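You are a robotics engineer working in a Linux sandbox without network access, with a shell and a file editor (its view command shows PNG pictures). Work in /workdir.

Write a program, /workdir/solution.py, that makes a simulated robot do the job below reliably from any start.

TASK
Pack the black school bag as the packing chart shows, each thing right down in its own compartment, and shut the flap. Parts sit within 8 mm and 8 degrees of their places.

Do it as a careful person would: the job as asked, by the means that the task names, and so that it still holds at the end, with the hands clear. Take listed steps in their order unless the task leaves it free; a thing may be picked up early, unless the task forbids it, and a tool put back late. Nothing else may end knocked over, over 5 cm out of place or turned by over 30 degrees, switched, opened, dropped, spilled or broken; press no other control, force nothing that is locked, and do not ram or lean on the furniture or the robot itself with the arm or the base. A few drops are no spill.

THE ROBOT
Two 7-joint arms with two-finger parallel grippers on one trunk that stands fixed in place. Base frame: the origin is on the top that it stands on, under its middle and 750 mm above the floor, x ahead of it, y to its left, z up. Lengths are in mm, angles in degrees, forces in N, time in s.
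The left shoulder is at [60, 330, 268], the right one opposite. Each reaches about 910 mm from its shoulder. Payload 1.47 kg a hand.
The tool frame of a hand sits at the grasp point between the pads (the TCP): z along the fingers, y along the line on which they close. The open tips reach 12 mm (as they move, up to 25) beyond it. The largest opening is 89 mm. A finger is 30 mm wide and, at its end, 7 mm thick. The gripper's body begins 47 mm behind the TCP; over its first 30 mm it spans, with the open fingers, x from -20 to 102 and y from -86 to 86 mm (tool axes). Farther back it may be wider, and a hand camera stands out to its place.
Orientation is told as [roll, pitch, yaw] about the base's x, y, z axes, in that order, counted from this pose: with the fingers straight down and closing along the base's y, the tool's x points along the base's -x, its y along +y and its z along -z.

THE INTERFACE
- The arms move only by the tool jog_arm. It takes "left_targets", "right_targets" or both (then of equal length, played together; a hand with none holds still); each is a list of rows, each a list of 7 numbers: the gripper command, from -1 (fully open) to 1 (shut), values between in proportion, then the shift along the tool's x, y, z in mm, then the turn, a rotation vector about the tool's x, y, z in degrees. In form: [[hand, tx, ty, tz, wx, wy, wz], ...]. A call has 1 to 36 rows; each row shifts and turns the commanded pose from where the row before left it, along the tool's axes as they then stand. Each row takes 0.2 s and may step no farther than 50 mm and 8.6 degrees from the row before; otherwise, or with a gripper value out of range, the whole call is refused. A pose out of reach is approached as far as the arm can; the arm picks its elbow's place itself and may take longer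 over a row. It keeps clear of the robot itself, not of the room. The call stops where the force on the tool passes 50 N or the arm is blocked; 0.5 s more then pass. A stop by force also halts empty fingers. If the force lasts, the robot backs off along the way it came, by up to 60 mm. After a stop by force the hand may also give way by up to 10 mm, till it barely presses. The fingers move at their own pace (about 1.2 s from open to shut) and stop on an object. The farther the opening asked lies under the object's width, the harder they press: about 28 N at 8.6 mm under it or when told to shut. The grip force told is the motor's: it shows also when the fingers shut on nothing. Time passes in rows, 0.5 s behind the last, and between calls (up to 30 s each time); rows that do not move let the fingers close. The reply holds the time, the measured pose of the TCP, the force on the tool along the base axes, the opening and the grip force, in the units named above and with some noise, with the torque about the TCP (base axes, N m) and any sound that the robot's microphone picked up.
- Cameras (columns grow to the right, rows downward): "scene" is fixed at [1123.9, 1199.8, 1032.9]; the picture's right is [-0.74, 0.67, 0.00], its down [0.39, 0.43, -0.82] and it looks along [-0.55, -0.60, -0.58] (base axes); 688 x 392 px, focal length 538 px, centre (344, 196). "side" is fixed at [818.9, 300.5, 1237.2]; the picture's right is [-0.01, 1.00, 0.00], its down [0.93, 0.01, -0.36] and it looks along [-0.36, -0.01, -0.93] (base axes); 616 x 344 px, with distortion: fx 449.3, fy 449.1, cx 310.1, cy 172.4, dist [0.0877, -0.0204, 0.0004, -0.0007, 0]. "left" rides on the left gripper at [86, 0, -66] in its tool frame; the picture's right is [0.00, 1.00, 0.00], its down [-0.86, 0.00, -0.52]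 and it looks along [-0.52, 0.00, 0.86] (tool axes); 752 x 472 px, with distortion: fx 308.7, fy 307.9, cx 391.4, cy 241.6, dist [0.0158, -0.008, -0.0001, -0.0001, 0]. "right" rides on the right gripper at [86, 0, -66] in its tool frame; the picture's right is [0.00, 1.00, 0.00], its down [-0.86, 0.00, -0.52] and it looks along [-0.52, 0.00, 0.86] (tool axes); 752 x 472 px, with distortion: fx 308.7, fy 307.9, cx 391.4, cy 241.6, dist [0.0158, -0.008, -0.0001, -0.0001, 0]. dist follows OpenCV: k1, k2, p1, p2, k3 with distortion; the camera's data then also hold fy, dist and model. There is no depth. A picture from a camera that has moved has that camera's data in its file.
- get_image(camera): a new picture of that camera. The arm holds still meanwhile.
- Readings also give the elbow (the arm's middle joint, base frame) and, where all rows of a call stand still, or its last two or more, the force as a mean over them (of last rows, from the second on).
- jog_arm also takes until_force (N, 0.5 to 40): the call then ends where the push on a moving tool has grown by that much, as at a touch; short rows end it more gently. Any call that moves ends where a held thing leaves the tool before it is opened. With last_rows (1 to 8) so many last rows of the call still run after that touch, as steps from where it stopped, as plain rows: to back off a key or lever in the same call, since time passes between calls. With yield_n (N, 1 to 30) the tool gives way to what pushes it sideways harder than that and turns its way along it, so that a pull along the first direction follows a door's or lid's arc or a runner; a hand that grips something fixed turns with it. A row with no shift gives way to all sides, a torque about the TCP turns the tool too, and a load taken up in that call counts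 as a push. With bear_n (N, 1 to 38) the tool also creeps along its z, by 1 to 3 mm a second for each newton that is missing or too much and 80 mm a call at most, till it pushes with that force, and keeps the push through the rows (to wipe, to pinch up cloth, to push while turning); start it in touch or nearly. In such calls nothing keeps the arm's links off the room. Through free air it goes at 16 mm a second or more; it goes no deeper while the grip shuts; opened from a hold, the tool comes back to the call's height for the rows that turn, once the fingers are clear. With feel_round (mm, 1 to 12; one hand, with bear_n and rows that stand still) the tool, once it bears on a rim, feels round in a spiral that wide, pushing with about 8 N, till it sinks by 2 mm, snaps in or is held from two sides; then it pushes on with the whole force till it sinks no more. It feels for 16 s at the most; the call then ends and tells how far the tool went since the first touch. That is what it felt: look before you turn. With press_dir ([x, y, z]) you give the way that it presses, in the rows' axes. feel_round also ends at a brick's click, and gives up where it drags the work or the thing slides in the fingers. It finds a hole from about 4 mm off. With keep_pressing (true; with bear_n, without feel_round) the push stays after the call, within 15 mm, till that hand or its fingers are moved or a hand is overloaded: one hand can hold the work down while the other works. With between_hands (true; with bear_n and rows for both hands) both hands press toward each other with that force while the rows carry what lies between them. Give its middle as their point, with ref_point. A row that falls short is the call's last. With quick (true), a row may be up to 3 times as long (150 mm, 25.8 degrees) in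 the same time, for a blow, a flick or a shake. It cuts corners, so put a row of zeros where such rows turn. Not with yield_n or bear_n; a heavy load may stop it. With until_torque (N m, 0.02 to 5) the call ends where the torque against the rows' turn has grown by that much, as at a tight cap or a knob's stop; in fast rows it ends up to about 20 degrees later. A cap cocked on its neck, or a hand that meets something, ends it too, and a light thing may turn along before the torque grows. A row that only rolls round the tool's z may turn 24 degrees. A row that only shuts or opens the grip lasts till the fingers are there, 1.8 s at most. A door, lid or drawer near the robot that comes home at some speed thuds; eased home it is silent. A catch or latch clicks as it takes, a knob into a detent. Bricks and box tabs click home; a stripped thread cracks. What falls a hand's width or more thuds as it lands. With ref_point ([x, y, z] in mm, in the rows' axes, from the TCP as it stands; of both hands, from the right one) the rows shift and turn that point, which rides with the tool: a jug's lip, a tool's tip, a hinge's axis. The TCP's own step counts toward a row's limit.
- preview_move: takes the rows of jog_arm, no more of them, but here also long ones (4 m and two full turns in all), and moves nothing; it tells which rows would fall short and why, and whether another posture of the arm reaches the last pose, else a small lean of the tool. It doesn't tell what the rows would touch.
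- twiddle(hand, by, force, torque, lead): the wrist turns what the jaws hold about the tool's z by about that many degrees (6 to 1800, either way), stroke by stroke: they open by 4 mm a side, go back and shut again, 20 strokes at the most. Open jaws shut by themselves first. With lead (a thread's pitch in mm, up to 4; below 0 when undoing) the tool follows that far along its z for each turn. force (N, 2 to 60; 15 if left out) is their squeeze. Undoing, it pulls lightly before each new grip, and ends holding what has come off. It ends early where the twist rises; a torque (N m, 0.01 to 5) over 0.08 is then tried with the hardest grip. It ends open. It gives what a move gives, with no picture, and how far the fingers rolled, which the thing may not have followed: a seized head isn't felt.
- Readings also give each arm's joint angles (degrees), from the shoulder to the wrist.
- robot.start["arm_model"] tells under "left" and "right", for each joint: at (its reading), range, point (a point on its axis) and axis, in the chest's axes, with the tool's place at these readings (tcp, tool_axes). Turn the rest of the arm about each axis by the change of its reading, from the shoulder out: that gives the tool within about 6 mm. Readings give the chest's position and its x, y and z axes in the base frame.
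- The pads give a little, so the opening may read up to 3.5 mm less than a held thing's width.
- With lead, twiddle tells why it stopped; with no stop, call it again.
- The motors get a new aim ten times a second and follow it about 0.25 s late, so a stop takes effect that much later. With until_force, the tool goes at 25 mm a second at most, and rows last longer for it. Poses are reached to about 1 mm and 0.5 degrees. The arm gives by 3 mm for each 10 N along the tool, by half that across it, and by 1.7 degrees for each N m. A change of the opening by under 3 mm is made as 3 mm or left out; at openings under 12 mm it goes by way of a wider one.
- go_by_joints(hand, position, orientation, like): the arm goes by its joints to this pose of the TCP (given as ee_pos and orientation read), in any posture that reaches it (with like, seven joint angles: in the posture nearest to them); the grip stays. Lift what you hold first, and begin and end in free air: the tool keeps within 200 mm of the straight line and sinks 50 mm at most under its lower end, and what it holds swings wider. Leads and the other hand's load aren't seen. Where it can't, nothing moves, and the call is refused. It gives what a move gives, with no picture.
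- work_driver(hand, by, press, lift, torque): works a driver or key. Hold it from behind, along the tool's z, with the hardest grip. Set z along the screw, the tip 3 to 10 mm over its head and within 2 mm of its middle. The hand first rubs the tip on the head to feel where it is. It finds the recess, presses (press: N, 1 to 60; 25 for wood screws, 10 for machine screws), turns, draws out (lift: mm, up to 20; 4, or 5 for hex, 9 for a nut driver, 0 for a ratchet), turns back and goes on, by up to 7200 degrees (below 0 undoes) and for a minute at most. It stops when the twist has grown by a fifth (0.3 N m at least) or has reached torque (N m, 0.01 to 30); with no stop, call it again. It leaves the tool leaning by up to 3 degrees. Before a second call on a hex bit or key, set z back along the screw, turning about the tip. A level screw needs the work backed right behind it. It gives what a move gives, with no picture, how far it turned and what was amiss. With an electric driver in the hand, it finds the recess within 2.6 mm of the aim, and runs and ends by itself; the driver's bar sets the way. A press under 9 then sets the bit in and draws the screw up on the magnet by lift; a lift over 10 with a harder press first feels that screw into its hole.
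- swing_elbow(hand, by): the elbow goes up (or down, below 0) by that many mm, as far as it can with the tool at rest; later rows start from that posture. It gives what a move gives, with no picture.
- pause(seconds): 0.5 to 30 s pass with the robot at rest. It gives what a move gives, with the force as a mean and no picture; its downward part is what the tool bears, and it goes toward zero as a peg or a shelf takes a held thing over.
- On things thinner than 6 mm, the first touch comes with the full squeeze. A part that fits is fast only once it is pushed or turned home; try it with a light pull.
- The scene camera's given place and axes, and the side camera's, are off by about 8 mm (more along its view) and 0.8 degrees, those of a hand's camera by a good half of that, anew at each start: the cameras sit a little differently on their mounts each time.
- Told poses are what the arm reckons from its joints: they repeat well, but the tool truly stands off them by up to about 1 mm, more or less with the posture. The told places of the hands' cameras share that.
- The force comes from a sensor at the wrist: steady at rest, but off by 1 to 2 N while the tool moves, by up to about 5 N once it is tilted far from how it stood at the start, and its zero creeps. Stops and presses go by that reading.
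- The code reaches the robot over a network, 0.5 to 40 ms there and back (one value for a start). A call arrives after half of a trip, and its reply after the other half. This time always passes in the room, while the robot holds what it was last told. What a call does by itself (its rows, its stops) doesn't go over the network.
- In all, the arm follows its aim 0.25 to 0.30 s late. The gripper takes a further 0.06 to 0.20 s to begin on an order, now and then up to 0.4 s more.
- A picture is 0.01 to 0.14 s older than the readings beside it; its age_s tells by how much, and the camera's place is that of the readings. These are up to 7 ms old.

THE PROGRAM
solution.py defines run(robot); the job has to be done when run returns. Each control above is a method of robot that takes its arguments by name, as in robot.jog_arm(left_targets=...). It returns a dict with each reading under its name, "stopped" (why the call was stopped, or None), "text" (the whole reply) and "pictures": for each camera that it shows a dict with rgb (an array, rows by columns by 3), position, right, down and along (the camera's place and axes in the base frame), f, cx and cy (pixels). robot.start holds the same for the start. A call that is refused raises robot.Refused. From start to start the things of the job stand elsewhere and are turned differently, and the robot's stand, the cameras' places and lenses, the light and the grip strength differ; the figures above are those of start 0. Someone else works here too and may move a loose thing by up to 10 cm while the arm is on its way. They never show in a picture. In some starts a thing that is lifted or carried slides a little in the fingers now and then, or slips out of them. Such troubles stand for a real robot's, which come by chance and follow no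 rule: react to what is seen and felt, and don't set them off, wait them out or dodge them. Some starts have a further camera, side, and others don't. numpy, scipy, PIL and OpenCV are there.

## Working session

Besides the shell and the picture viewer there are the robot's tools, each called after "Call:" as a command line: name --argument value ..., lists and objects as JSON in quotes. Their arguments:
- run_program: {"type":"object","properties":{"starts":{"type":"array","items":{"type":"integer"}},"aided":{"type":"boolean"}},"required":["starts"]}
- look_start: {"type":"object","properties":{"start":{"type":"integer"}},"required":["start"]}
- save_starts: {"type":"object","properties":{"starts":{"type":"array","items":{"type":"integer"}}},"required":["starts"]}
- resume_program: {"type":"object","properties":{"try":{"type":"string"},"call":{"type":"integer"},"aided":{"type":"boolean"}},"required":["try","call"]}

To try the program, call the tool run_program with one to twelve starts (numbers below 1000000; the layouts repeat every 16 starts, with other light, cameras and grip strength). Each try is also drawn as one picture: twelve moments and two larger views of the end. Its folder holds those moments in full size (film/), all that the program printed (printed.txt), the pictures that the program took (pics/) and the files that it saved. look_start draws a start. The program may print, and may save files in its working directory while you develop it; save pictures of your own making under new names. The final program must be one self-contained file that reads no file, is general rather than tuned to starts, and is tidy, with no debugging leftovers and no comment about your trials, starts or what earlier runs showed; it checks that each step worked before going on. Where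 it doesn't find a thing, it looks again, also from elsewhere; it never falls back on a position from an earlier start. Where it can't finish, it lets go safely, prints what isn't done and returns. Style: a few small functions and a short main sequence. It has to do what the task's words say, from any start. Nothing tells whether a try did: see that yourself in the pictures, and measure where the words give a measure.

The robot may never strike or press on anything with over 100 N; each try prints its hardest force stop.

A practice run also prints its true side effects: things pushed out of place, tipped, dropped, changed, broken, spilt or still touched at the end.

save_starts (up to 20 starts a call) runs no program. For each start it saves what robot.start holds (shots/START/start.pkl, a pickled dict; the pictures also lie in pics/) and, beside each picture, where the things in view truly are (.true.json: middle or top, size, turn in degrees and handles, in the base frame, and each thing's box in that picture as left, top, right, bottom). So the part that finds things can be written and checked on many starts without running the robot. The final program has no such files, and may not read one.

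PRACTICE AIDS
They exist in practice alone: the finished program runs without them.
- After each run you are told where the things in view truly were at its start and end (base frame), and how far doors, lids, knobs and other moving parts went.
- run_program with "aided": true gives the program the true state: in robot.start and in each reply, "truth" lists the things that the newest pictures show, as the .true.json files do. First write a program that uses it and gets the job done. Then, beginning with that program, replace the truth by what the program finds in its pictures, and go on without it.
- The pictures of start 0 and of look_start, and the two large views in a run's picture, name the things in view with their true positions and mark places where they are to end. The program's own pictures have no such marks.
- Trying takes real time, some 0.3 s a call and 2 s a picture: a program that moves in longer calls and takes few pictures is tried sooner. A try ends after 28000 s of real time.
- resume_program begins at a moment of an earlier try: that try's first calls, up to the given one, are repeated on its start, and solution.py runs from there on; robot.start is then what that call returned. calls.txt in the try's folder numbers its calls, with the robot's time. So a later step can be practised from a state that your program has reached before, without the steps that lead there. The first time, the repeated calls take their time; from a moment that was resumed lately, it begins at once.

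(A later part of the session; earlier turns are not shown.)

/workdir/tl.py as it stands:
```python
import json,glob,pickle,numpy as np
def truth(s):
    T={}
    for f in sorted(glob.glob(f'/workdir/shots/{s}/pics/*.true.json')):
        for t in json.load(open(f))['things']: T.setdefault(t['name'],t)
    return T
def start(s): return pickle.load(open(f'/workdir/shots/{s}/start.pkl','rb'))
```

View /workdir/v/sc0.png

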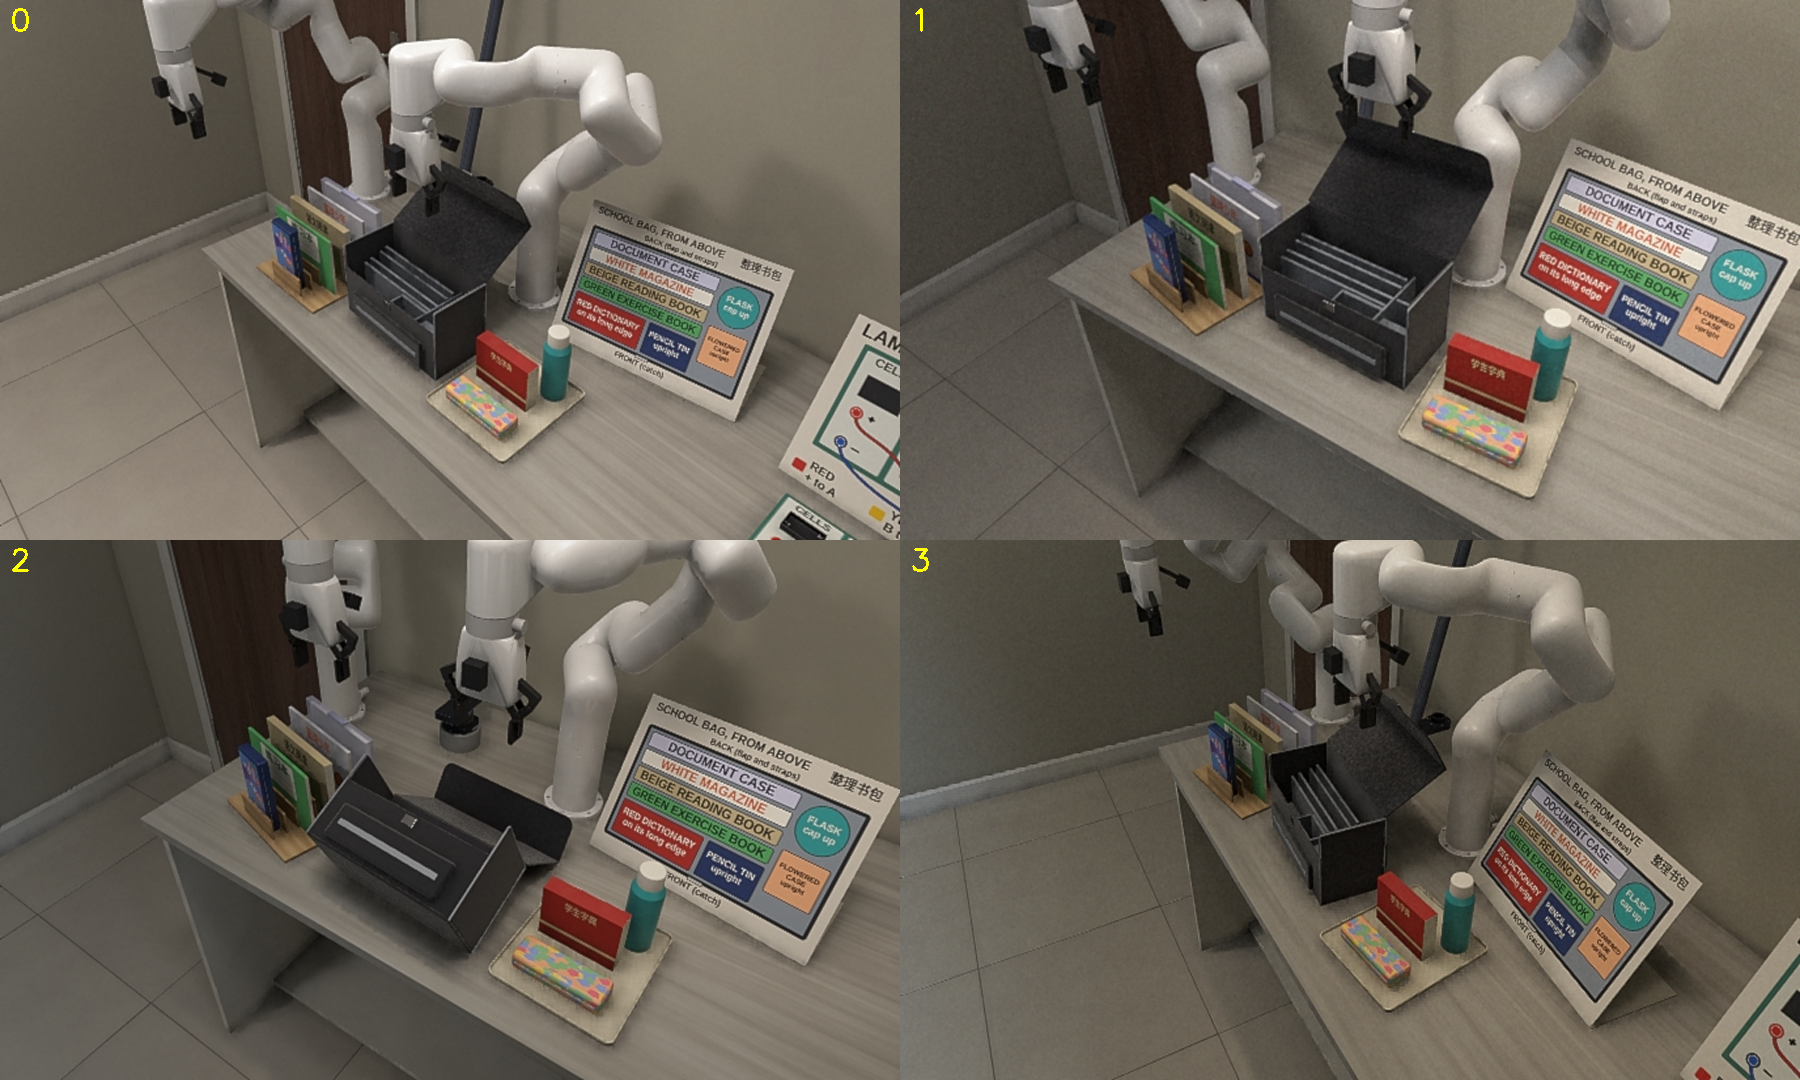

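View /workdir/v/sc1.png

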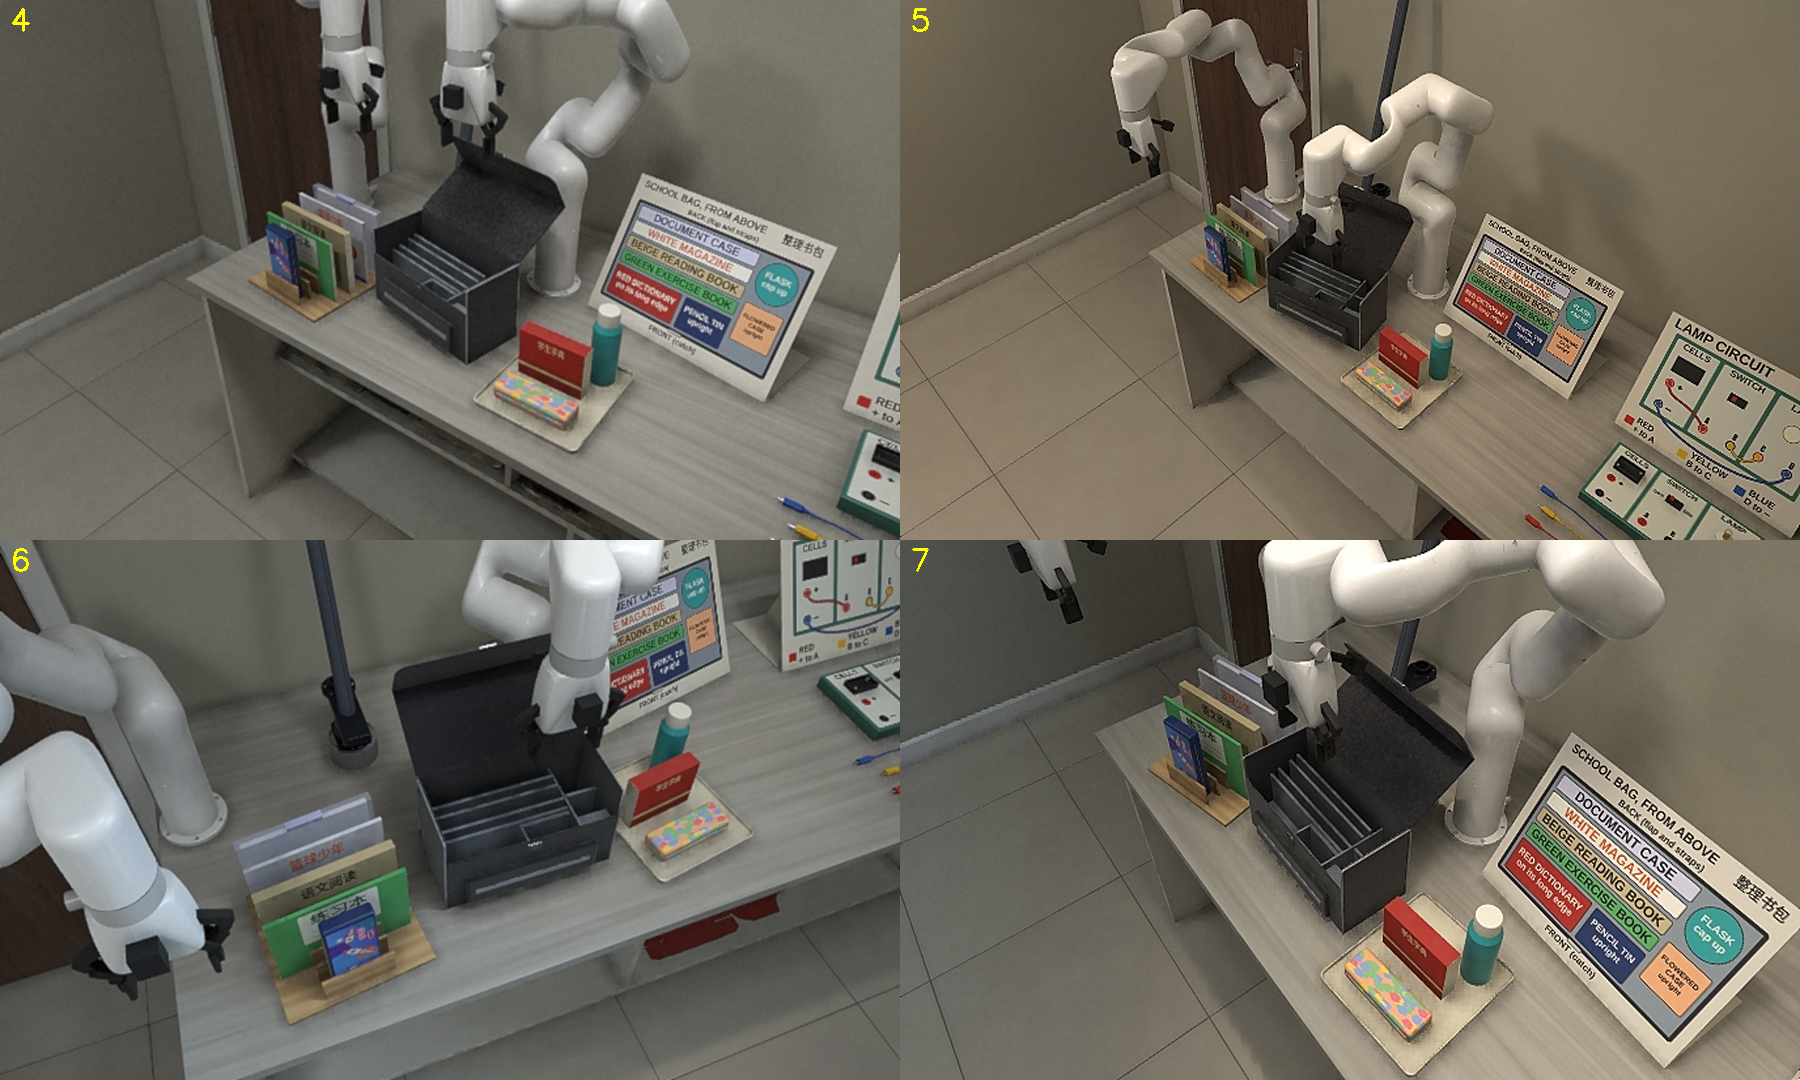

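View /workdir/v/sc2.png

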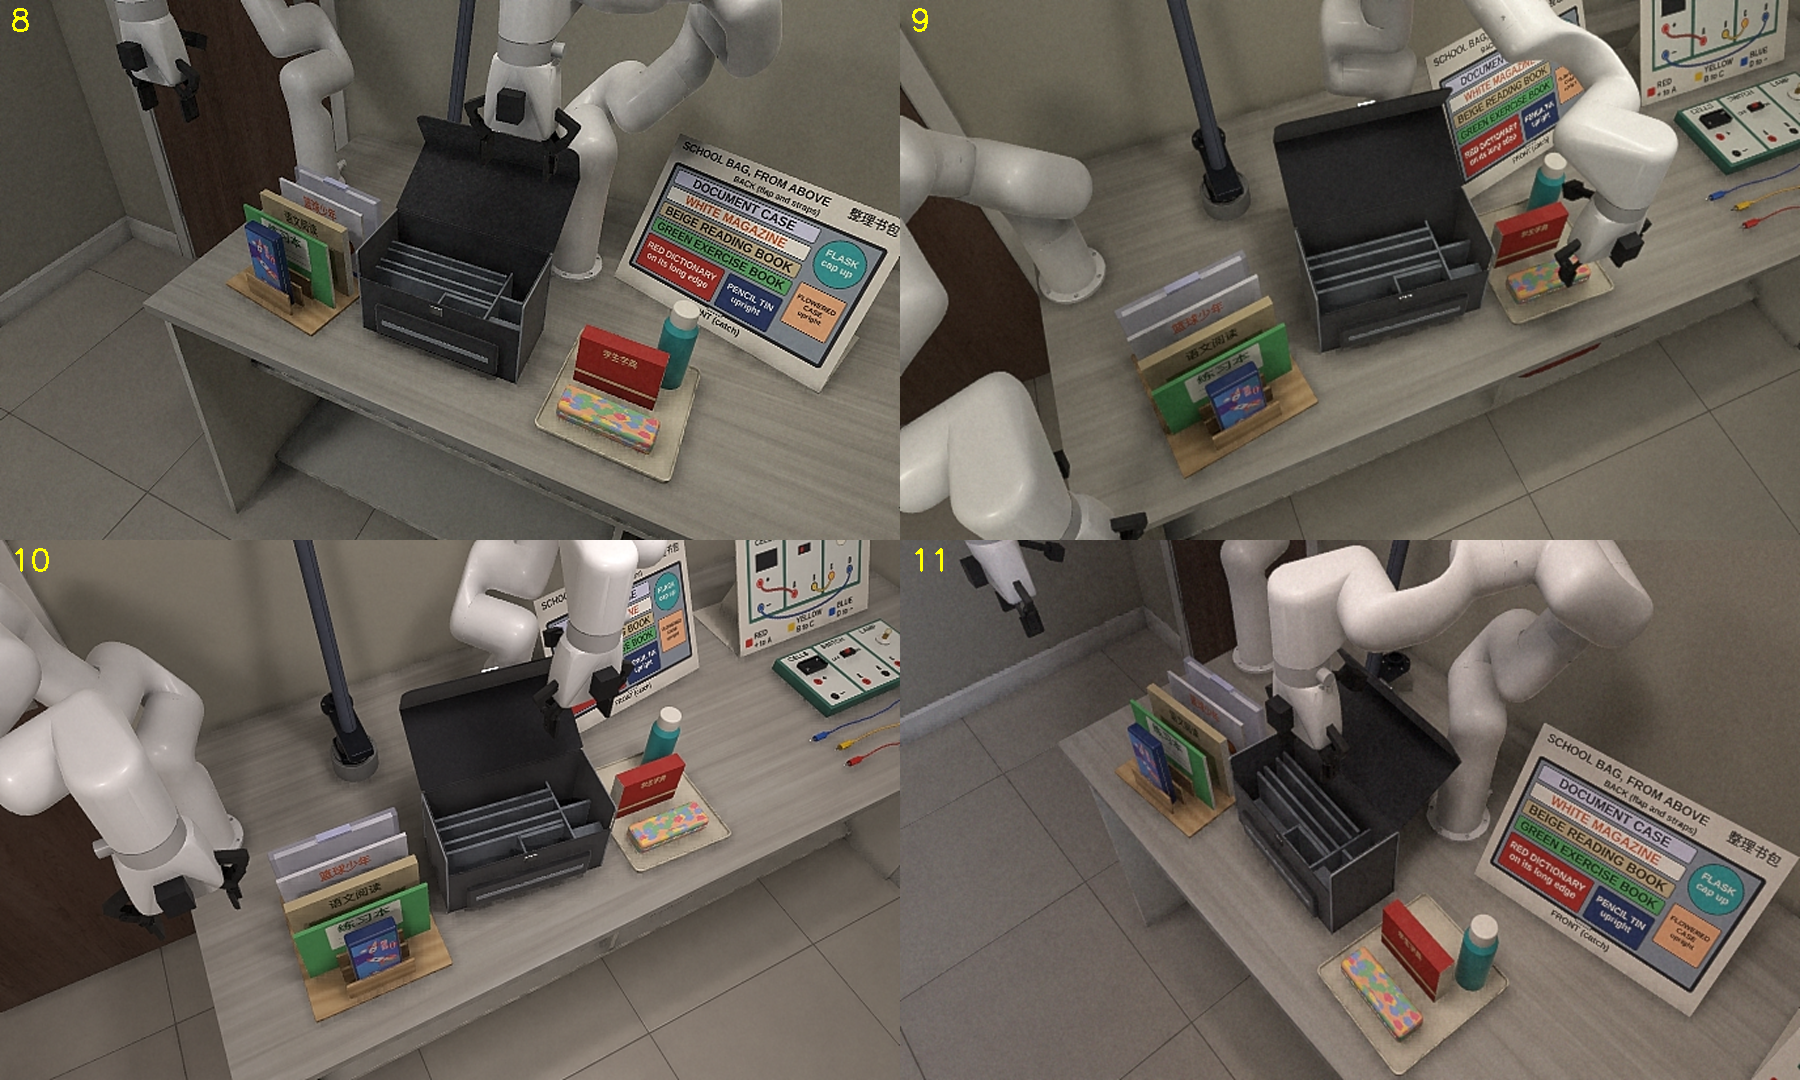

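View /workdir/v/sc3.png

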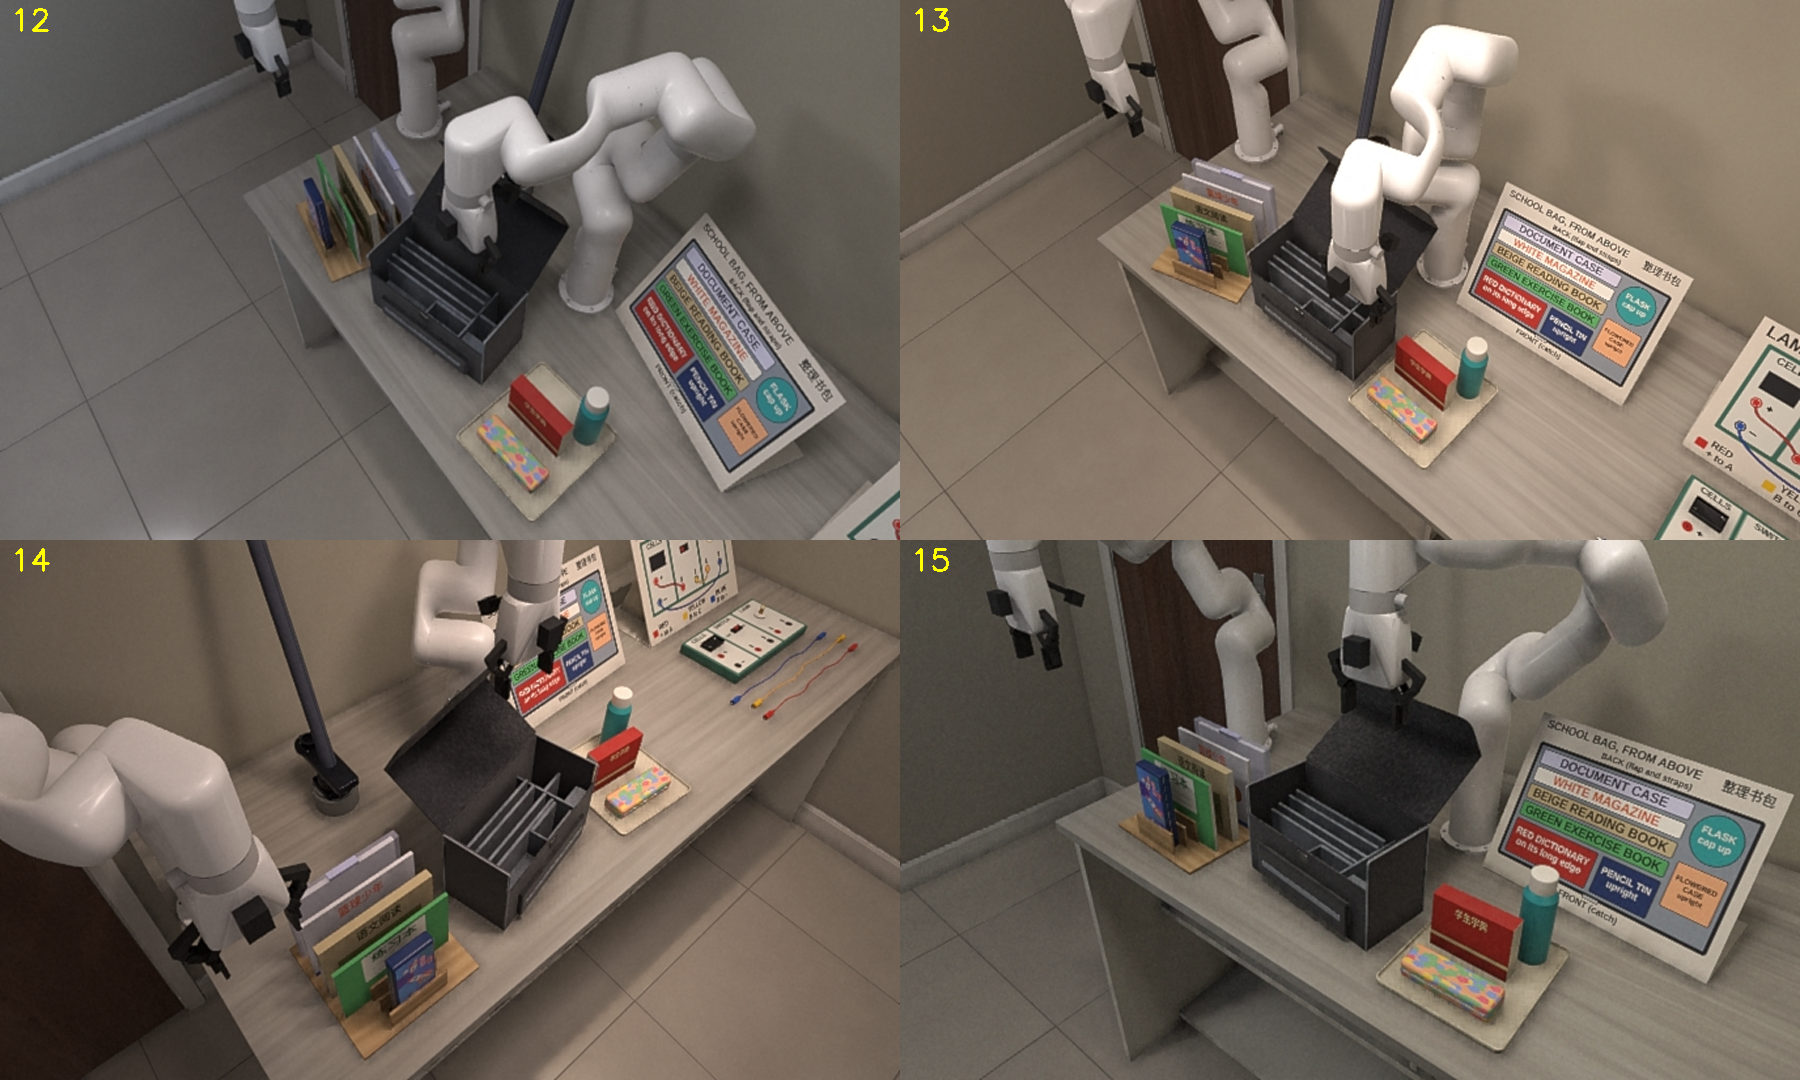

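Call:
save_starts --starts '[16,17,18,19,20,21,22,23,24,25,26,27,28,29,30,31,34,50,66,82]'

```text
shots/16: start.pkl, pics/000_scene.true.json, pics/000_right.true.json, pics/000_left.true.json, pics/000_side.true.json
shots/17: start.pkl, pics/000_scene.true.json, pics/000_right.true.json, pics/000_left.true.json, pics/000_side.true.json
shots/18: start.pkl, pics/000_scene.true.json, pics/000_right.true.json, pics/000_left.true.json, pics/000_side.true.json
shots/19: start.pkl, pics/000_scene.true.json, pics/000_right.true.json, pics/000_left.true.json, pics/000_side.true.json
shots/20: start.pkl, pics/000_scene.true.json, pics/000_right.true.json, pics/000_left.true.json, pics/000_side.true.json
shots/21: start.pkl, pics/000_scene.true.json, pics/000_right.true.json, pics/000_left.true.json, pics/000_side.true.json
shots/22: start.pkl, pics/000_scene.true.json, pics/000_right.true.json, pics/000_left.true.json, pics/000_side.true.json
shots/23: start.pkl, pics/000_scene.true.json, pics/000_right.true.json, pics/000_left.true.json, pics/000_side.true.json
shots/24: start.pkl, pics/000_scene.true.json, pics/000_right.true.json, pics/000_left.true.json, pics/000_side.true.json
shots/25: start.pkl, pics/000_scene.true.json, pics/000_right.true.json, pics/000_left.true.json, pics/000_side.true.json
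shots/26: start.pkl, pics/000_scene.true.json, pics/000_right.true.json, pics/000_left.true.json, pics/000_side.true.json
shots/27: start.pkl, pics/000_scene.true.json, pics/000_right.true.json, pics/000_left.true.json, pics/000_side.true.json
shots/28: start.pkl, pics/000_scene.true.json, pics/000_right.true.json, pics/000_left.true.json, pics/000_side.true.json
shots/29: start.pkl, pics/000_scene.true.json, pics/000_right.true.json, pics/000_left.true.json, pics/000_side.true.json
shots/30: start.pkl, pics/000_scene.true.json, pics/000_right.true.json, pics/000_left.true.json, pics/000_side.true.json
shots/31: start.pkl, pics/000_scene.true.json, pics/000_right.true.json, pics/000_left.true.json, pics/000_side.true.json
shots/34: start.pkl, pics/000_scene.true.json, pics/000_right.true.json, pics/000_left.true.json, pics/000_side.true.json
shots/50: start.pkl, pics/000_scene.true.json, pics/000_right.true.json, pics/000_left.true.json, pics/000_side.true.json
shots/66: start.pkl, pics/000_scene.true.json, pics/000_right.true.json, pics/000_left.true.json, pics/000_side.true.json
shots/82: start.pkl, pics/000_scene.true.json, pics/000_right.true.json, pics/000_left.true.json, pics/000_side.true.json
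```

```bash
cd /workdir; python3 -c "
from tl import *
for s in list(range(16,32))+[34,50,66,82]:
    d=start(s);T=truth(s)
    print('==',s,d['left_ee_pos'],d['right_ee_pos'],list(d['pictures']),d['pictures']['left']['f'],d['pictures']['left']['rgb'].shape,[ (T[n]['centre'],T[n]['yaw'],T[n]['tilt']) for n in ['school bag','book rack','red dictionary']])
for s in range(16):
    d=start(s); print(s,d['left_joint angles'],d['right_joint angles'])
"
```

```text
== 16 [357.9, 293.1, 356.8] [434.0, -329.8, 357.0] ['scene', 'right', 'left', 'side'] 308.7 (472, 752, 3) [([340.0, 228.0, 87.0], 89.0, 0), ([373.0, -100.0, 28.0], 91.0, 0), ([336.0, 499.0, 54.0], 91.0, 0)]
== 17 [388.6, 251.7, 285.3] [434.1, -329.9, 284.4] ['scene', 'right', 'left', 'side'] 308.7 (472, 752, 3) [([329.0, 214.0, 87.0], 88.0, 0), ([369.0, -114.0, 28.0], 78.0, 0), ([361.0, 490.0, 54.0], 93.0, 0)]
== 18 [319.9, 224.7, 369.2] [318.2, -37.9, 369.5] ['scene', 'right', 'left', 'side'] 308.7 (472, 752, 3) [([463.0, 211.0, 97.0], 85.0, 64), ([389.0, -138.0, 28.0], 74.0, 0), ([407.0, 500.0, 54.0], 87.0, 0)]
== 19 [305.9, 244.6, 381.2] [549.4, -330.2, 357.0] ['scene', 'right', 'left', 'side'] 308.7 (472, 752, 3) [([349.0, 210.0, 87.0], 85.0, 0), ([379.0, -128.0, 28.0], 99.0, 0), ([338.0, 507.0, 54.0], 97.0, 0)]
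== 20 [310.8, 238.7, 375.8] [384.9, -72.4, 333.0] ['scene', 'right', 'left', 'side'] 308.7 (472, 752, 3) [([306.0, 202.0, 87.0], 78.0, 0), ([370.0, -132.0, 28.0], 85.0, 0), ([360.0, 500.0, 54.0], 90.0, 0)]
== 21 [356.5, 295.0, 320.9] [433.2, -329.7, 321.2] ['scene', 'right', 'left', 'side'] 308.7 (472, 752, 3) [([338.0, 192.0, 87.0], 102.0, 0), ([379.0, -139.0, 28.0], 89.0, 0), ([359.0, 487.0, 54.0], 89.0, 0)]
== 22 [372.3, 275.3, 342.2] [549.8, -329.5, 341.5] ['scene', 'right', 'left', 'side'] 308.7 (472, 752, 3) [([329.0, 211.0, 87.0], 89.0, 0), ([378.0, -128.0, 28.0], 96.0, 0), ([344.0, 498.0, 54.0], 98.0, 0)]
== 23 [391.9, 246.8, 336.6] [433.4, -330.9, 336.5] ['scene', 'right', 'left', 'side'] 308.7 (472, 752, 3) [([336.0, 214.0, 87.0], 89.0, 0), ([370.0, -118.0, 28.0], 103.0, 0), ([357.0, 490.0, 54.0], 94.0, 0)]
== 24 [312.5, 236.1, 379.7] [550.1, -330.8, 356.9] ['scene', 'right', 'left', 'side'] 308.7 (472, 752, 3) [([341.0, 187.0, 87.0], 91.0, 0), ([347.0, -144.0, 28.0], 81.0, 0), ([357.0, 500.0, 54.0], 88.0, 0)]
== 25 [372.4, 274.7, 326.0] [549.8, -330.2, 326.4] ['scene', 'right', 'left', 'side'] 308.7 (472, 752, 3) [([332.0, 223.0, 87.0], 84.0, 0), ([379.0, -118.0, 28.0], 99.0, 0), ([350.0, 507.0, 54.0], 88.0, 0)]
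== 26 [369.3, 278.9, 336.4] [434.2, -329.8, 336.0] ['scene', 'right', 'left', 'side'] 308.7 (472, 752, 3) [([345.0, 197.0, 87.0], 83.0, 0), ([369.0, -121.0, 28.0], 88.0, 0), ([358.0, 494.0, 54.0], 87.0, 0)]
== 27 [296.9, 255.5, 394.6] [549.4, -329.8, 357.0] ['scene', 'right', 'left', 'side'] 308.7 (472, 752, 3) [([323.0, 205.0, 87.0], 85.0, 0), ([378.0, -124.0, 28.0], 95.0, 0), ([354.0, 491.0, 54.0], 85.0, 0)]
== 28 [338.5, 196.8, 342.5] [550.2, -330.5, 343.3] ['scene', 'right', 'left', 'side'] 308.7 (472, 752, 3) [([351.0, 198.0, 87.0], 103.0, 0), ([372.0, -139.0, 28.0], 80.0, 0), ([360.0, 506.0, 54.0], 94.0, 0)]
== 29 [376.1, 269.3, 351.9] [549.8, -330.8, 351.6] ['scene', 'right', 'left', 'side'] 308.7 (472, 752, 3) [([357.0, 215.0, 87.0], 90.0, 0), ([381.0, -128.0, 28.0], 106.0, 0), ([351.0, 492.0, 54.0], 86.0, 0)]
== 30 [408.6, 322.1, 298.9] [433.9, -329.9, 299.1] ['scene', 'right', 'left', 'side'] 308.7 (472, 752, 3) [([359.0, 199.0, 87.0], 103.0, 0), ([374.0, -139.0, 28.0], 90.0, 0), ([347.0, 509.0, 54.0], 86.0, 0)]
== 31 [379.9, 263.4, 315.3] [550.1, -330.2, 315.8] ['scene', 'right', 'left', 'side'] 308.7 (472, 752, 3) [([353.0, 216.0, 87.0], 82.0, 0), ([374.0, -144.0, 28.0], 87.0, 0), ([360.0, 500.0, 54.0], 90.0, 0)]
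== 34 [335.3, 202.0, 345.2] [317.6, -45.7, 392.3] ['scene', 'right', 'left', 'side'] 308.7 (472, 752, 3) [([463.0, 211.0, 97.0], 85.0, 64), ([389.0, -138.0, 28.0], 74.0, 0), ([408.0, 500.0, 54.0], 87.0, 0)]
== 50 [339.0, 195.7, 384.7] [383.8, -77.8, 353.1] ['scene', 'right', 'left', 'side'] 308.7 (472, 752, 3) [([463.0, 211.0, 97.0], 85.0, 64), ([389.0, -138.0, 28.0], 74.0, 0), ([408.0, 500.0, 54.0], 87.0, 0)]
== 66 [339.7, 195.3, 341.0] [376.2, -108.8, 339.4] ['scene', 'right', 'left', 'side'] 308.7 (472, 752, 3) [([463.0, 211.0, 97.0], 85.0, 64), ([389.0, -138.0, 28.0], 74.0, 0), ([408.0, 500.0, 54.0], 87.0, 0)]
== 82 [384.2, 258.0, 290.3] [386.6, -63.5, 307.0] ['scene', 'right', 'left', 'side'] 308.7 (472, 752, 3) [([463.0, 211.0, 97.0], 85.0, 64), ([389.0, -138.0, 28.0], 74.0, 0), ([408.0, 500.0, 54.0], 87.0, 0)]
0 [71.8, -45.6, -39.0, 123.3, -26.8, 94.6, -140.0] [106.1, -31.3, -83.0, 92.0, -31.1, 91.8, -156.8]
1 [49.8, -42.4, -17.4, 124.5, -11.7, 96.3, -144.6] [79.5, -44.3, -51.7, 113.2, -33.5, 96.7, -147.1]
2 [61.7, -44.2, -35.9, 130.6, -24.3, 87.8, -144.9] [35.8, -8.7, 4.6, 108.9, 0.7, 79.8, -139.8]
3 [58.8, -46.3, -31.1, 121.6, -22.2, 99.5, -147.7] [-63.1, 56.9, 112.8, 88.1, -55.3, 110.0, -141.8]
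4 [36.0, -42.1, -9.9, 124.1, -6.9, 97.8, -152.4] [41.3, -17.8, 5.2, 110.3, 1.5, 87.5, -133.8]
5 [6.0, -17.0, 0.0, 117.2, 0.0, 79.9, -174.0] [104.2, -29.5, -84.3, 95.8, -29.4, 87.7, -157.9]
6 [58.2, -36.1, -35.2, 132.8, -20.2, 78.8, -147.2] [105.4, -41.6, -80.8, 101.9, -41.0, 87.3, -149.8]
7 [49.0, -30.0, -26.0, 123.2, -12.7, 84.3, -152.6] [105.9, -33.9, -81.9, 94.1, -33.6, 91.1, -155.0]
8 [63.9, -45.0, -34.0, 121.8, -23.6, 97.3, -144.8] [75.3, -40.9, -50.8, 113.7, -30.6, 94.3, -150.0]
9 [27.1, 10.0, -49.3, 117.2, 9.1, 56.6, 153.2] [-37.6, 38.2, 54.1, 81.0, -31.0, 76.3, -162.2]
10 [54.5, -41.5, -31.2, 128.3, -20.0, 88.8, -149.4] [66.3, -35.9, -48.3, 118.0, -26.0, 88.0, -155.0]
11 [45.0, -32.9, -24.1, 125.3, -12.9, 85.4, -154.6] [107.1, -37.4, -80.0, 93.5, -36.8, 93.3, -152.8]
12 [30.0, -33.4, -14.9, 128.3, -8.1, 84.4, -161.9] [66.3, -35.9, -48.3, 118.0, -26.0, 87.9, -155.0]
13 [-32.9, -13.7, 20.4, 115.7, 4.9, 77.1, 165.9] [77.8, -45.9, -53.7, 120.2, -35.4, 91.0, -146.4]
14 [49.4, -39.0, -17.0, 121.5, -10.4, 96.3, -144.8] [79.4, -44.4, -51.8, 113.3, -33.6, 96.5, -147.1]
15 [63.8, -46.2, -34.8, 124.9, -24.5, 95.0, -144.2] [107.3, -33.6, -81.7, 90.9, -33.3, 93.9, -155.3]
```

Call:
look_start --start 2

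```text
time: 0.0
left_ee_pos: [367.1, 281.5, 318.8]
left_orientation: [0.0, -0.1, 0.0]
left_contact_force: [0.0, 0.0, 0.0]
left_wrist_torque: [0.0, 0.0, 0.0]
left_finger_gap: 88.9
left_finger_force: 0.0
left_joint angles: [61.7, -44.2, -35.9, 130.6, -24.3, 87.8, -144.9]
left_elbow: [4.8, 498.0, 508.1]
right_ee_pos: [389.1, -46.0, 334.1]
right_orientation: [0.0, 0.0, 0.0]
right_contact_force: [0.0, 0.0, 0.0]
right_wrist_torque: [0.0, 0.0, 0.0]
right_finger_gap: 88.9
right_finger_force: 0.0
right_joint angles: [35.8, -8.7, 4.6, 108.9, 0.7, 79.8, -139.8]
right_elbow: [64.0, -322.0, 566.0]
chest position: [0.1, 0.3, 268.0]
chest axes: [[1.0, 0.0, 0.0], [0.0, 1.0, 0.0], [0.0, 0.0, 1.0]]
pictures: runs/003_start2/pics/000_scene.png, runs/003_start2/pics/000_right.png, runs/003_start2/pics/000_left.png, runs/003_start2/pics/000_side.png
```

View /workdir/runs/003_start2/pics/000_side.png

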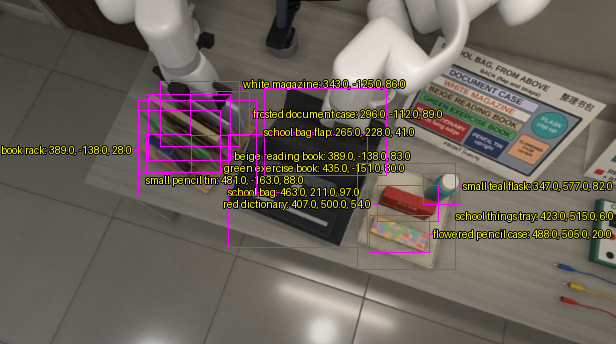

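View /workdir/runs/003_start2/pics/000_left.png

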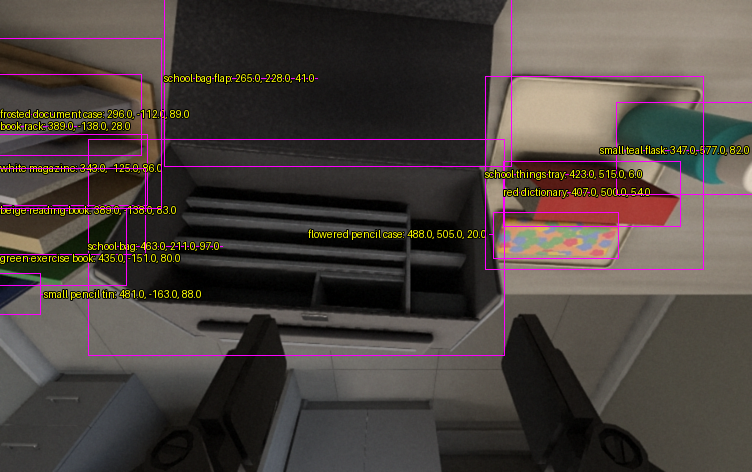

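```bash
mkdir -p /workdir/dev && cd /workdir && cat > dev/base.py <<'E'
import numpy as np, cv2, pickle, time
from scipy.spatial.transform import Rotation as Rot
R0 = np.diag([-1., 1., -1.])
def rpy(r, p, y): return Rot.from_euler('xyz', [r, p, y], degrees=True).as_matrix() @ R0
def Rz(a): return Rot.from_euler('z', a, degrees=True).as_matrix()
class H:
    def __init__(s, robot, side):
        s.r, s.side, s.g = robot, side, -1.
        s.upd(robot.start)
    def upd(s, rep):
        s.rep = rep
        s.p = np.array(rep[s.side + '_ee_pos']); s.R = rpy(*rep[s.side + '_orientation'])
        s.q = np.array(rep[s.side + '_joint angles']); s.F = np.array(rep[s.side + '_contact_force'])
        s.gap = rep[s.side + '_finger_gap']
    def rows(s, way, step=40, turn=8):
        p, R = s.p, s.R; out = []
        for w in way:
            p1, R1 = np.array(w[0], float), w[1]
            rv = Rot.from_matrix(R.T @ R1).as_rotvec()
            n = max(1, int(np.ceil(max(np.linalg.norm(p1 - p) / step, np.degrees(np.linalg.norm(rv)) / turn))))
            Rs = Rot.from_rotvec(rv / n).as_matrix(); d = (p1 - p) / n
            for i in range(n):
                out.append([s.g] + list(R.T @ d) + list(np.degrees(rv / n))); R = R @ Rs
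            p, R = p1, R1
        return [[float(x) for x in r] for r in out]
    def go(s, *way, step=40, turn=8, **kw):
        rows = s.rows(way, step, turn)
        for i in range(0, len(rows), 36):
            rep = s.r.jog_arm(**{s.side + '_targets': rows[i:i + 36]}, **kw); s.upd(rep)
            if rep['stopped']: print('STOP', rep['stopped']); break
        print(s.side, 't', rep['time'], 'p', s.p, 'err', np.round(s.p - way[-1][0], 1), round(np.degrees(Rot.from_matrix(s.R.T @ way[-1][1]).magnitude()), 2), 'q', s.q, 'F', s.F, 'gap', s.gap, list(rep.get('pictures', {})))
        return rep
    def grip(s, gap):
        s.g = float(np.clip(1 - 2 * gap / 89, -1, 1))
        s.upd(s.r.jog_arm(**{s.side + '_targets': [[s.g, 0, 0, 0, 0, 0, 0]]}))
        print('grip', gap, s.gap, s.rep[s.side + '_finger_force'], s.rep['time'])
N = [0]
def snap(robot, cam, tag=''):
    rep = robot.get_image(camera=cam)
    N[0] += 1
    pickle.dump(rep, open(f'snap_{N[0]:02d}_{cam}{tag}.pkl', 'wb'))
    return rep
E
cat > dev/e1.py <<'E'
def run(robot):
    L, R = H(robot, 'left'), H(robot, 'right')
    print(robot.start.get('truth'))
    t0 = time.time()
    rep = L.go(([373, 274, 400], rpy(0, 0, 0)))
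    print(rep['text']); print(rep.keys(), time.time() - t0)
    rep = snap(robot, 'left'); print(rep['text']); print(rep.keys(), time.time() - t0)
    L.go(([400, 230, 400], rpy(0, 25, 0))); snap(robot, 'left')
    L.go(([370, 230, 300], rpy(0, 25, 0))); snap(robot, 'left')
    L.go(([360, 230, 380], rpy(0, 0, 90))); snap(robot, 'left')
    L.go(([360, 150, 300], rpy(0, 0, 90))); snap(robot, 'left')
    L.go(([340, 280, 300], rpy(0, 25, 90))); snap(robot, 'left')
    L.go(([400, 230, 380], rpy(0, 0, 175))); snap(robot, 'left')
    L.go(([460, 230, 250], rpy(0, 0, 175))); snap(robot, 'left')
    L.go(([520, 230, 180], rpy(0, -25, 175))); snap(robot, 'left'); snap(robot, 'scene'); snap(robot, 'side')
    L.go(([460, 230, 380], rpy(0, 0, 175)), ([380, 230, 380], rpy(0, 0, 265))); snap(robot, 'left')
    L.go(([350, 400, 300], rpy(0, 0, 265))); snap(robot, 'left')
    L.go(([380, 500, 330], rpy(0, 0, 175)), ([350, 480, 300], rpy(0, 0, 90))); snap(robot, 'left')
    L.go(([380, 500, 300], rpy(0, 20, 0))); snap(robot, 'left')
    R.go(([420, -120, 350], rpy(0, 20, 0))); snap(robot, 'right')
    R.go(([373, -100, 300], rpy(0, 0, -90))); snap(robot, 'right')
    R.go(([373, -120, 300], rpy(0, 25, -90))); snap(robot, 'right')
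    R.go(([420, -100, 300], rpy(0, 0, -180))); snap(robot, 'right')
    R.go(([373, -100, 300], rpy(0, 0, -270))); snap(robot, 'right')
    R.go(([300, 0, 300], rpy(0, 0, -270))); snap(robot, 'right')
    for g in (60, 30, 0):
        R.grip(g); snap(robot, 'right'); snap(robot, 'scene')
    print(time.time() - t0)
E
cat dev/base.py dev/e1.py > solution.py
```

```text
(no output)
```

Call:
run_program --starts '[0]' --aided true

```text
start 0: the program ran to its end; ended at 48 s after 49 calls; force stops 0; side effects: sb chart is still touched; picture: runs/004_start0/film.png
truly, at the start (base frame, mm): school bag middle [340.0, 228.0, 87.0], turned 89.0 degrees; frosted document case middle [277.0, -102.0, 89.0], turned 91.0 degrees; white magazine middle [325.0, -101.0, 86.0], turned 91.0 degrees; beige reading book middle [373.0, -100.0, 83.0], turned 91.0 degrees; green exercise book middle [421.0, -99.0, 80.0], turned 91.0 degrees; red dictionary middle [336.0, 499.0, 54.0], turned 91.0 degrees; small pencil tin middle [469.0, -98.0, 88.0], turned 91.0 degrees; small teal flask middle [270.0, 571.0, 82.0], turned 91.0 degrees; flowered pencil case middle [416.0, 509.0, 20.0], turned -179.0 degrees; school bag flap middle [202.0, 229.0, 240.0], turned to 150.0 degrees (shut 0.0, open 150.0); school things tray middle [351.0, 514.0, 6.0], turned 91.0 degrees; book rack middle [373.0, -100.0, 28.0], turned 91.0 degrees
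truly, at the end (base frame, mm): school bag middle [340.0, 228.0, 87.0], turned 89.0 degrees; frosted document case middle [277.0, -102.0, 89.0], turned 91.0 degrees; white magazine middle [325.0, -101.0, 86.0], turned 91.0 degrees; beige reading book middle [373.0, -100.0, 83.0], turned 91.0 degrees; green exercise book middle [421.0, -99.0, 80.0], turned 91.0 degrees; red dictionary middle [336.0, 499.0, 54.0], turned 91.0 degrees; small pencil tin middle [469.0, -98.0, 88.0], turned 91.0 degrees; small teal flask middle [270.0, 571.0, 82.0], turned 91.0 degrees; flowered pencil case middle [416.0, 509.0, 20.0], turned -179.0 degrees; school bag flap middle [202.0, 229.0, 240.0], turned to 150.0 degrees (shut 0.0, open 150.0); school things tray middle [351.0, 514.0, 6.0], turned 91.0 degrees; book rack middle [373.0, -100.0, 28.0], turned 91.0 degrees; packing chart middle [22.0, 648.0, 133.0], turned 101.0 degrees
truly, parts that move: school bag flap turns from 0 (shut) to 150 (open) degrees: 150 at the start, 150 to 150 on the way, 150 at the end
-76.2   88.8    2.2  116.4 -161.2] F [0.  0.2 0.2] gap 88.8 []
left t 5.2 p [370.9 228.6 301. ] err [ 0.9 -1.4  1. ] 0.22 q [  84.7  -20.9  -61.1  112.9   -6.5  100.3 -151. ] F [ 0.1 -0.1  0.2] gap 88.8 []
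left t 8.1 p [359.9 230.3 380.4] err [-0.1  0.3  0.4] 0.33 q [ 52.2 -33.8 -22.7 119.5 -12.6  92.2 -57.1] F [-0.1  0.   0.1] gap 88.8 []
left t 9.3 p [359.3 149.9 299.2] err [-0.7 -0.1 -0.8] 0.28 q [ 54.8 -27.  -19.2 129.3  -9.   76.6 -50.6] F [-0.1  0.1  0.5] gap 88.8 []
left t 10.7 p [340.  280.5 299. ] err [ 0.   0.5 -1. ] 0.79 q [ 46.1 -54.9 -39.6 142.5  -7.4  76.4 -71. ] F [ 0.   0.2 -0.1] gap 88.8 []
left t 13.7 p [401.1 228.9 380.1] err [ 1.1 -1.1  0.1] 0.52 q [ 27.1 -22.8  -7.8 114.   -3.5  88.8  15. ] F [ 0.6 -0.2  0.2] gap 88.8 []
left t 15.0 p [460.3 230.2 250.3] err [0.3 0.2 0.3] 0.3 q [ 25.4 -11.7 -10.7 125.4  -2.3  66.4  10.9] F [0.  0.  0.3] gap 88.8 []
left t 16.5 p [520.1 230.6 179.6] err [ 0.1  0.6 -0.4] 0.27 q [ 21.5  23.5 -12.7  93.1   6.4  88.8   2.2] F [0.1 0.3 0.2] gap 88.8 []
left t 20.8 p [379.3 230.2 380.1] err [-0.7  0.2  0.1] 0.3 q [ 14.2 -27.    2.3 117.6   1.   89.1 101.2] F [0. 0. 0.] gap 88.8 []
left t 22.4 p [349.8 400.2 300.1] err [-0.2  0.2  0.1] 0.41 q [  6.7 -37.3 -15.4 136.5  -9.   80.   80.9] F [-0.1  0.   0.1] gap 88.8 []
left t 27.5 p [350.3 479.6 299.9] err [ 0.3 -0.4 -0.1] 0.24 q [ 45.4 -54.5 -47.3 129.8 -37.   93.1 -79.1] F [-0.1  0.1  0. ] gap 88.8 []
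left t 30.5 p [379.6 500.1 300.7] err [-0.4  0.1  0.7] 0.14 q [  80.7  -58.   -64.9  106.3  -44.5  120.3 -159.3] F [-0.5  0.   0.1] gap 88.8 []
right t 32.5 p [ 419.6 -120.1  349.7] err [-0.4 -0.1 -0.3] 0.19 q [ 132.   -25.5  -88.6   91.3  -11.4  103.6 -134.5] F [-0.2 -0.1 -0.2] gap 88.8 []
right t 35.6 p [373.2 -99.2 300.4] err [0.2 0.8 0.4] 0.14 q [ 82.8 -23.3 -38.8 122.3 -14.8  76.8 -40.3] F [-0.5  0.5  0.2] gap 88.8 []
right t 36.9 p [ 373.  -120.9  299.7] err [ 0.  -0.9 -0.3] 0.18 q [ 78.9 -44.4 -45.3 137.6 -12.1  60.6 -46.9] F [-0.2  0.1  0. ] gap 88.8 []
right t 39.9 p [419.7 -99.2 300.5] err [-0.3  0.8  0.5] 0.52 q [ 60.6 -11.5 -25.2 116.1  -5.5  74.   37.4] F [-0.1  0.   0. ] gap 88.8 []
right t 42.9 p [ 373.4 -100.6  300.3] err [ 0.4 -0.6  0.3] 0.46 q [ 51.  -17.9 -13.  122.7  -3.7  75.  129.4] F [ 0.  -0.2 -0.2] gap 88.8 []
right t 44.3 p [3.002e+02 3.000e-01 2.998e+02] err [ 0.2  0.3 -0.2] 0.14 q [ 58.9 -13.6  -4.3 119.3  -1.1  74.4 145. ] F [-0.3  0.2 -0.4] gap 88.8 []
grip 60 59.9 0.1 45.4
grip 30 30.0 0.0 46.8
grip 0 0.0 22.6 48.0
43.62225937843323
```

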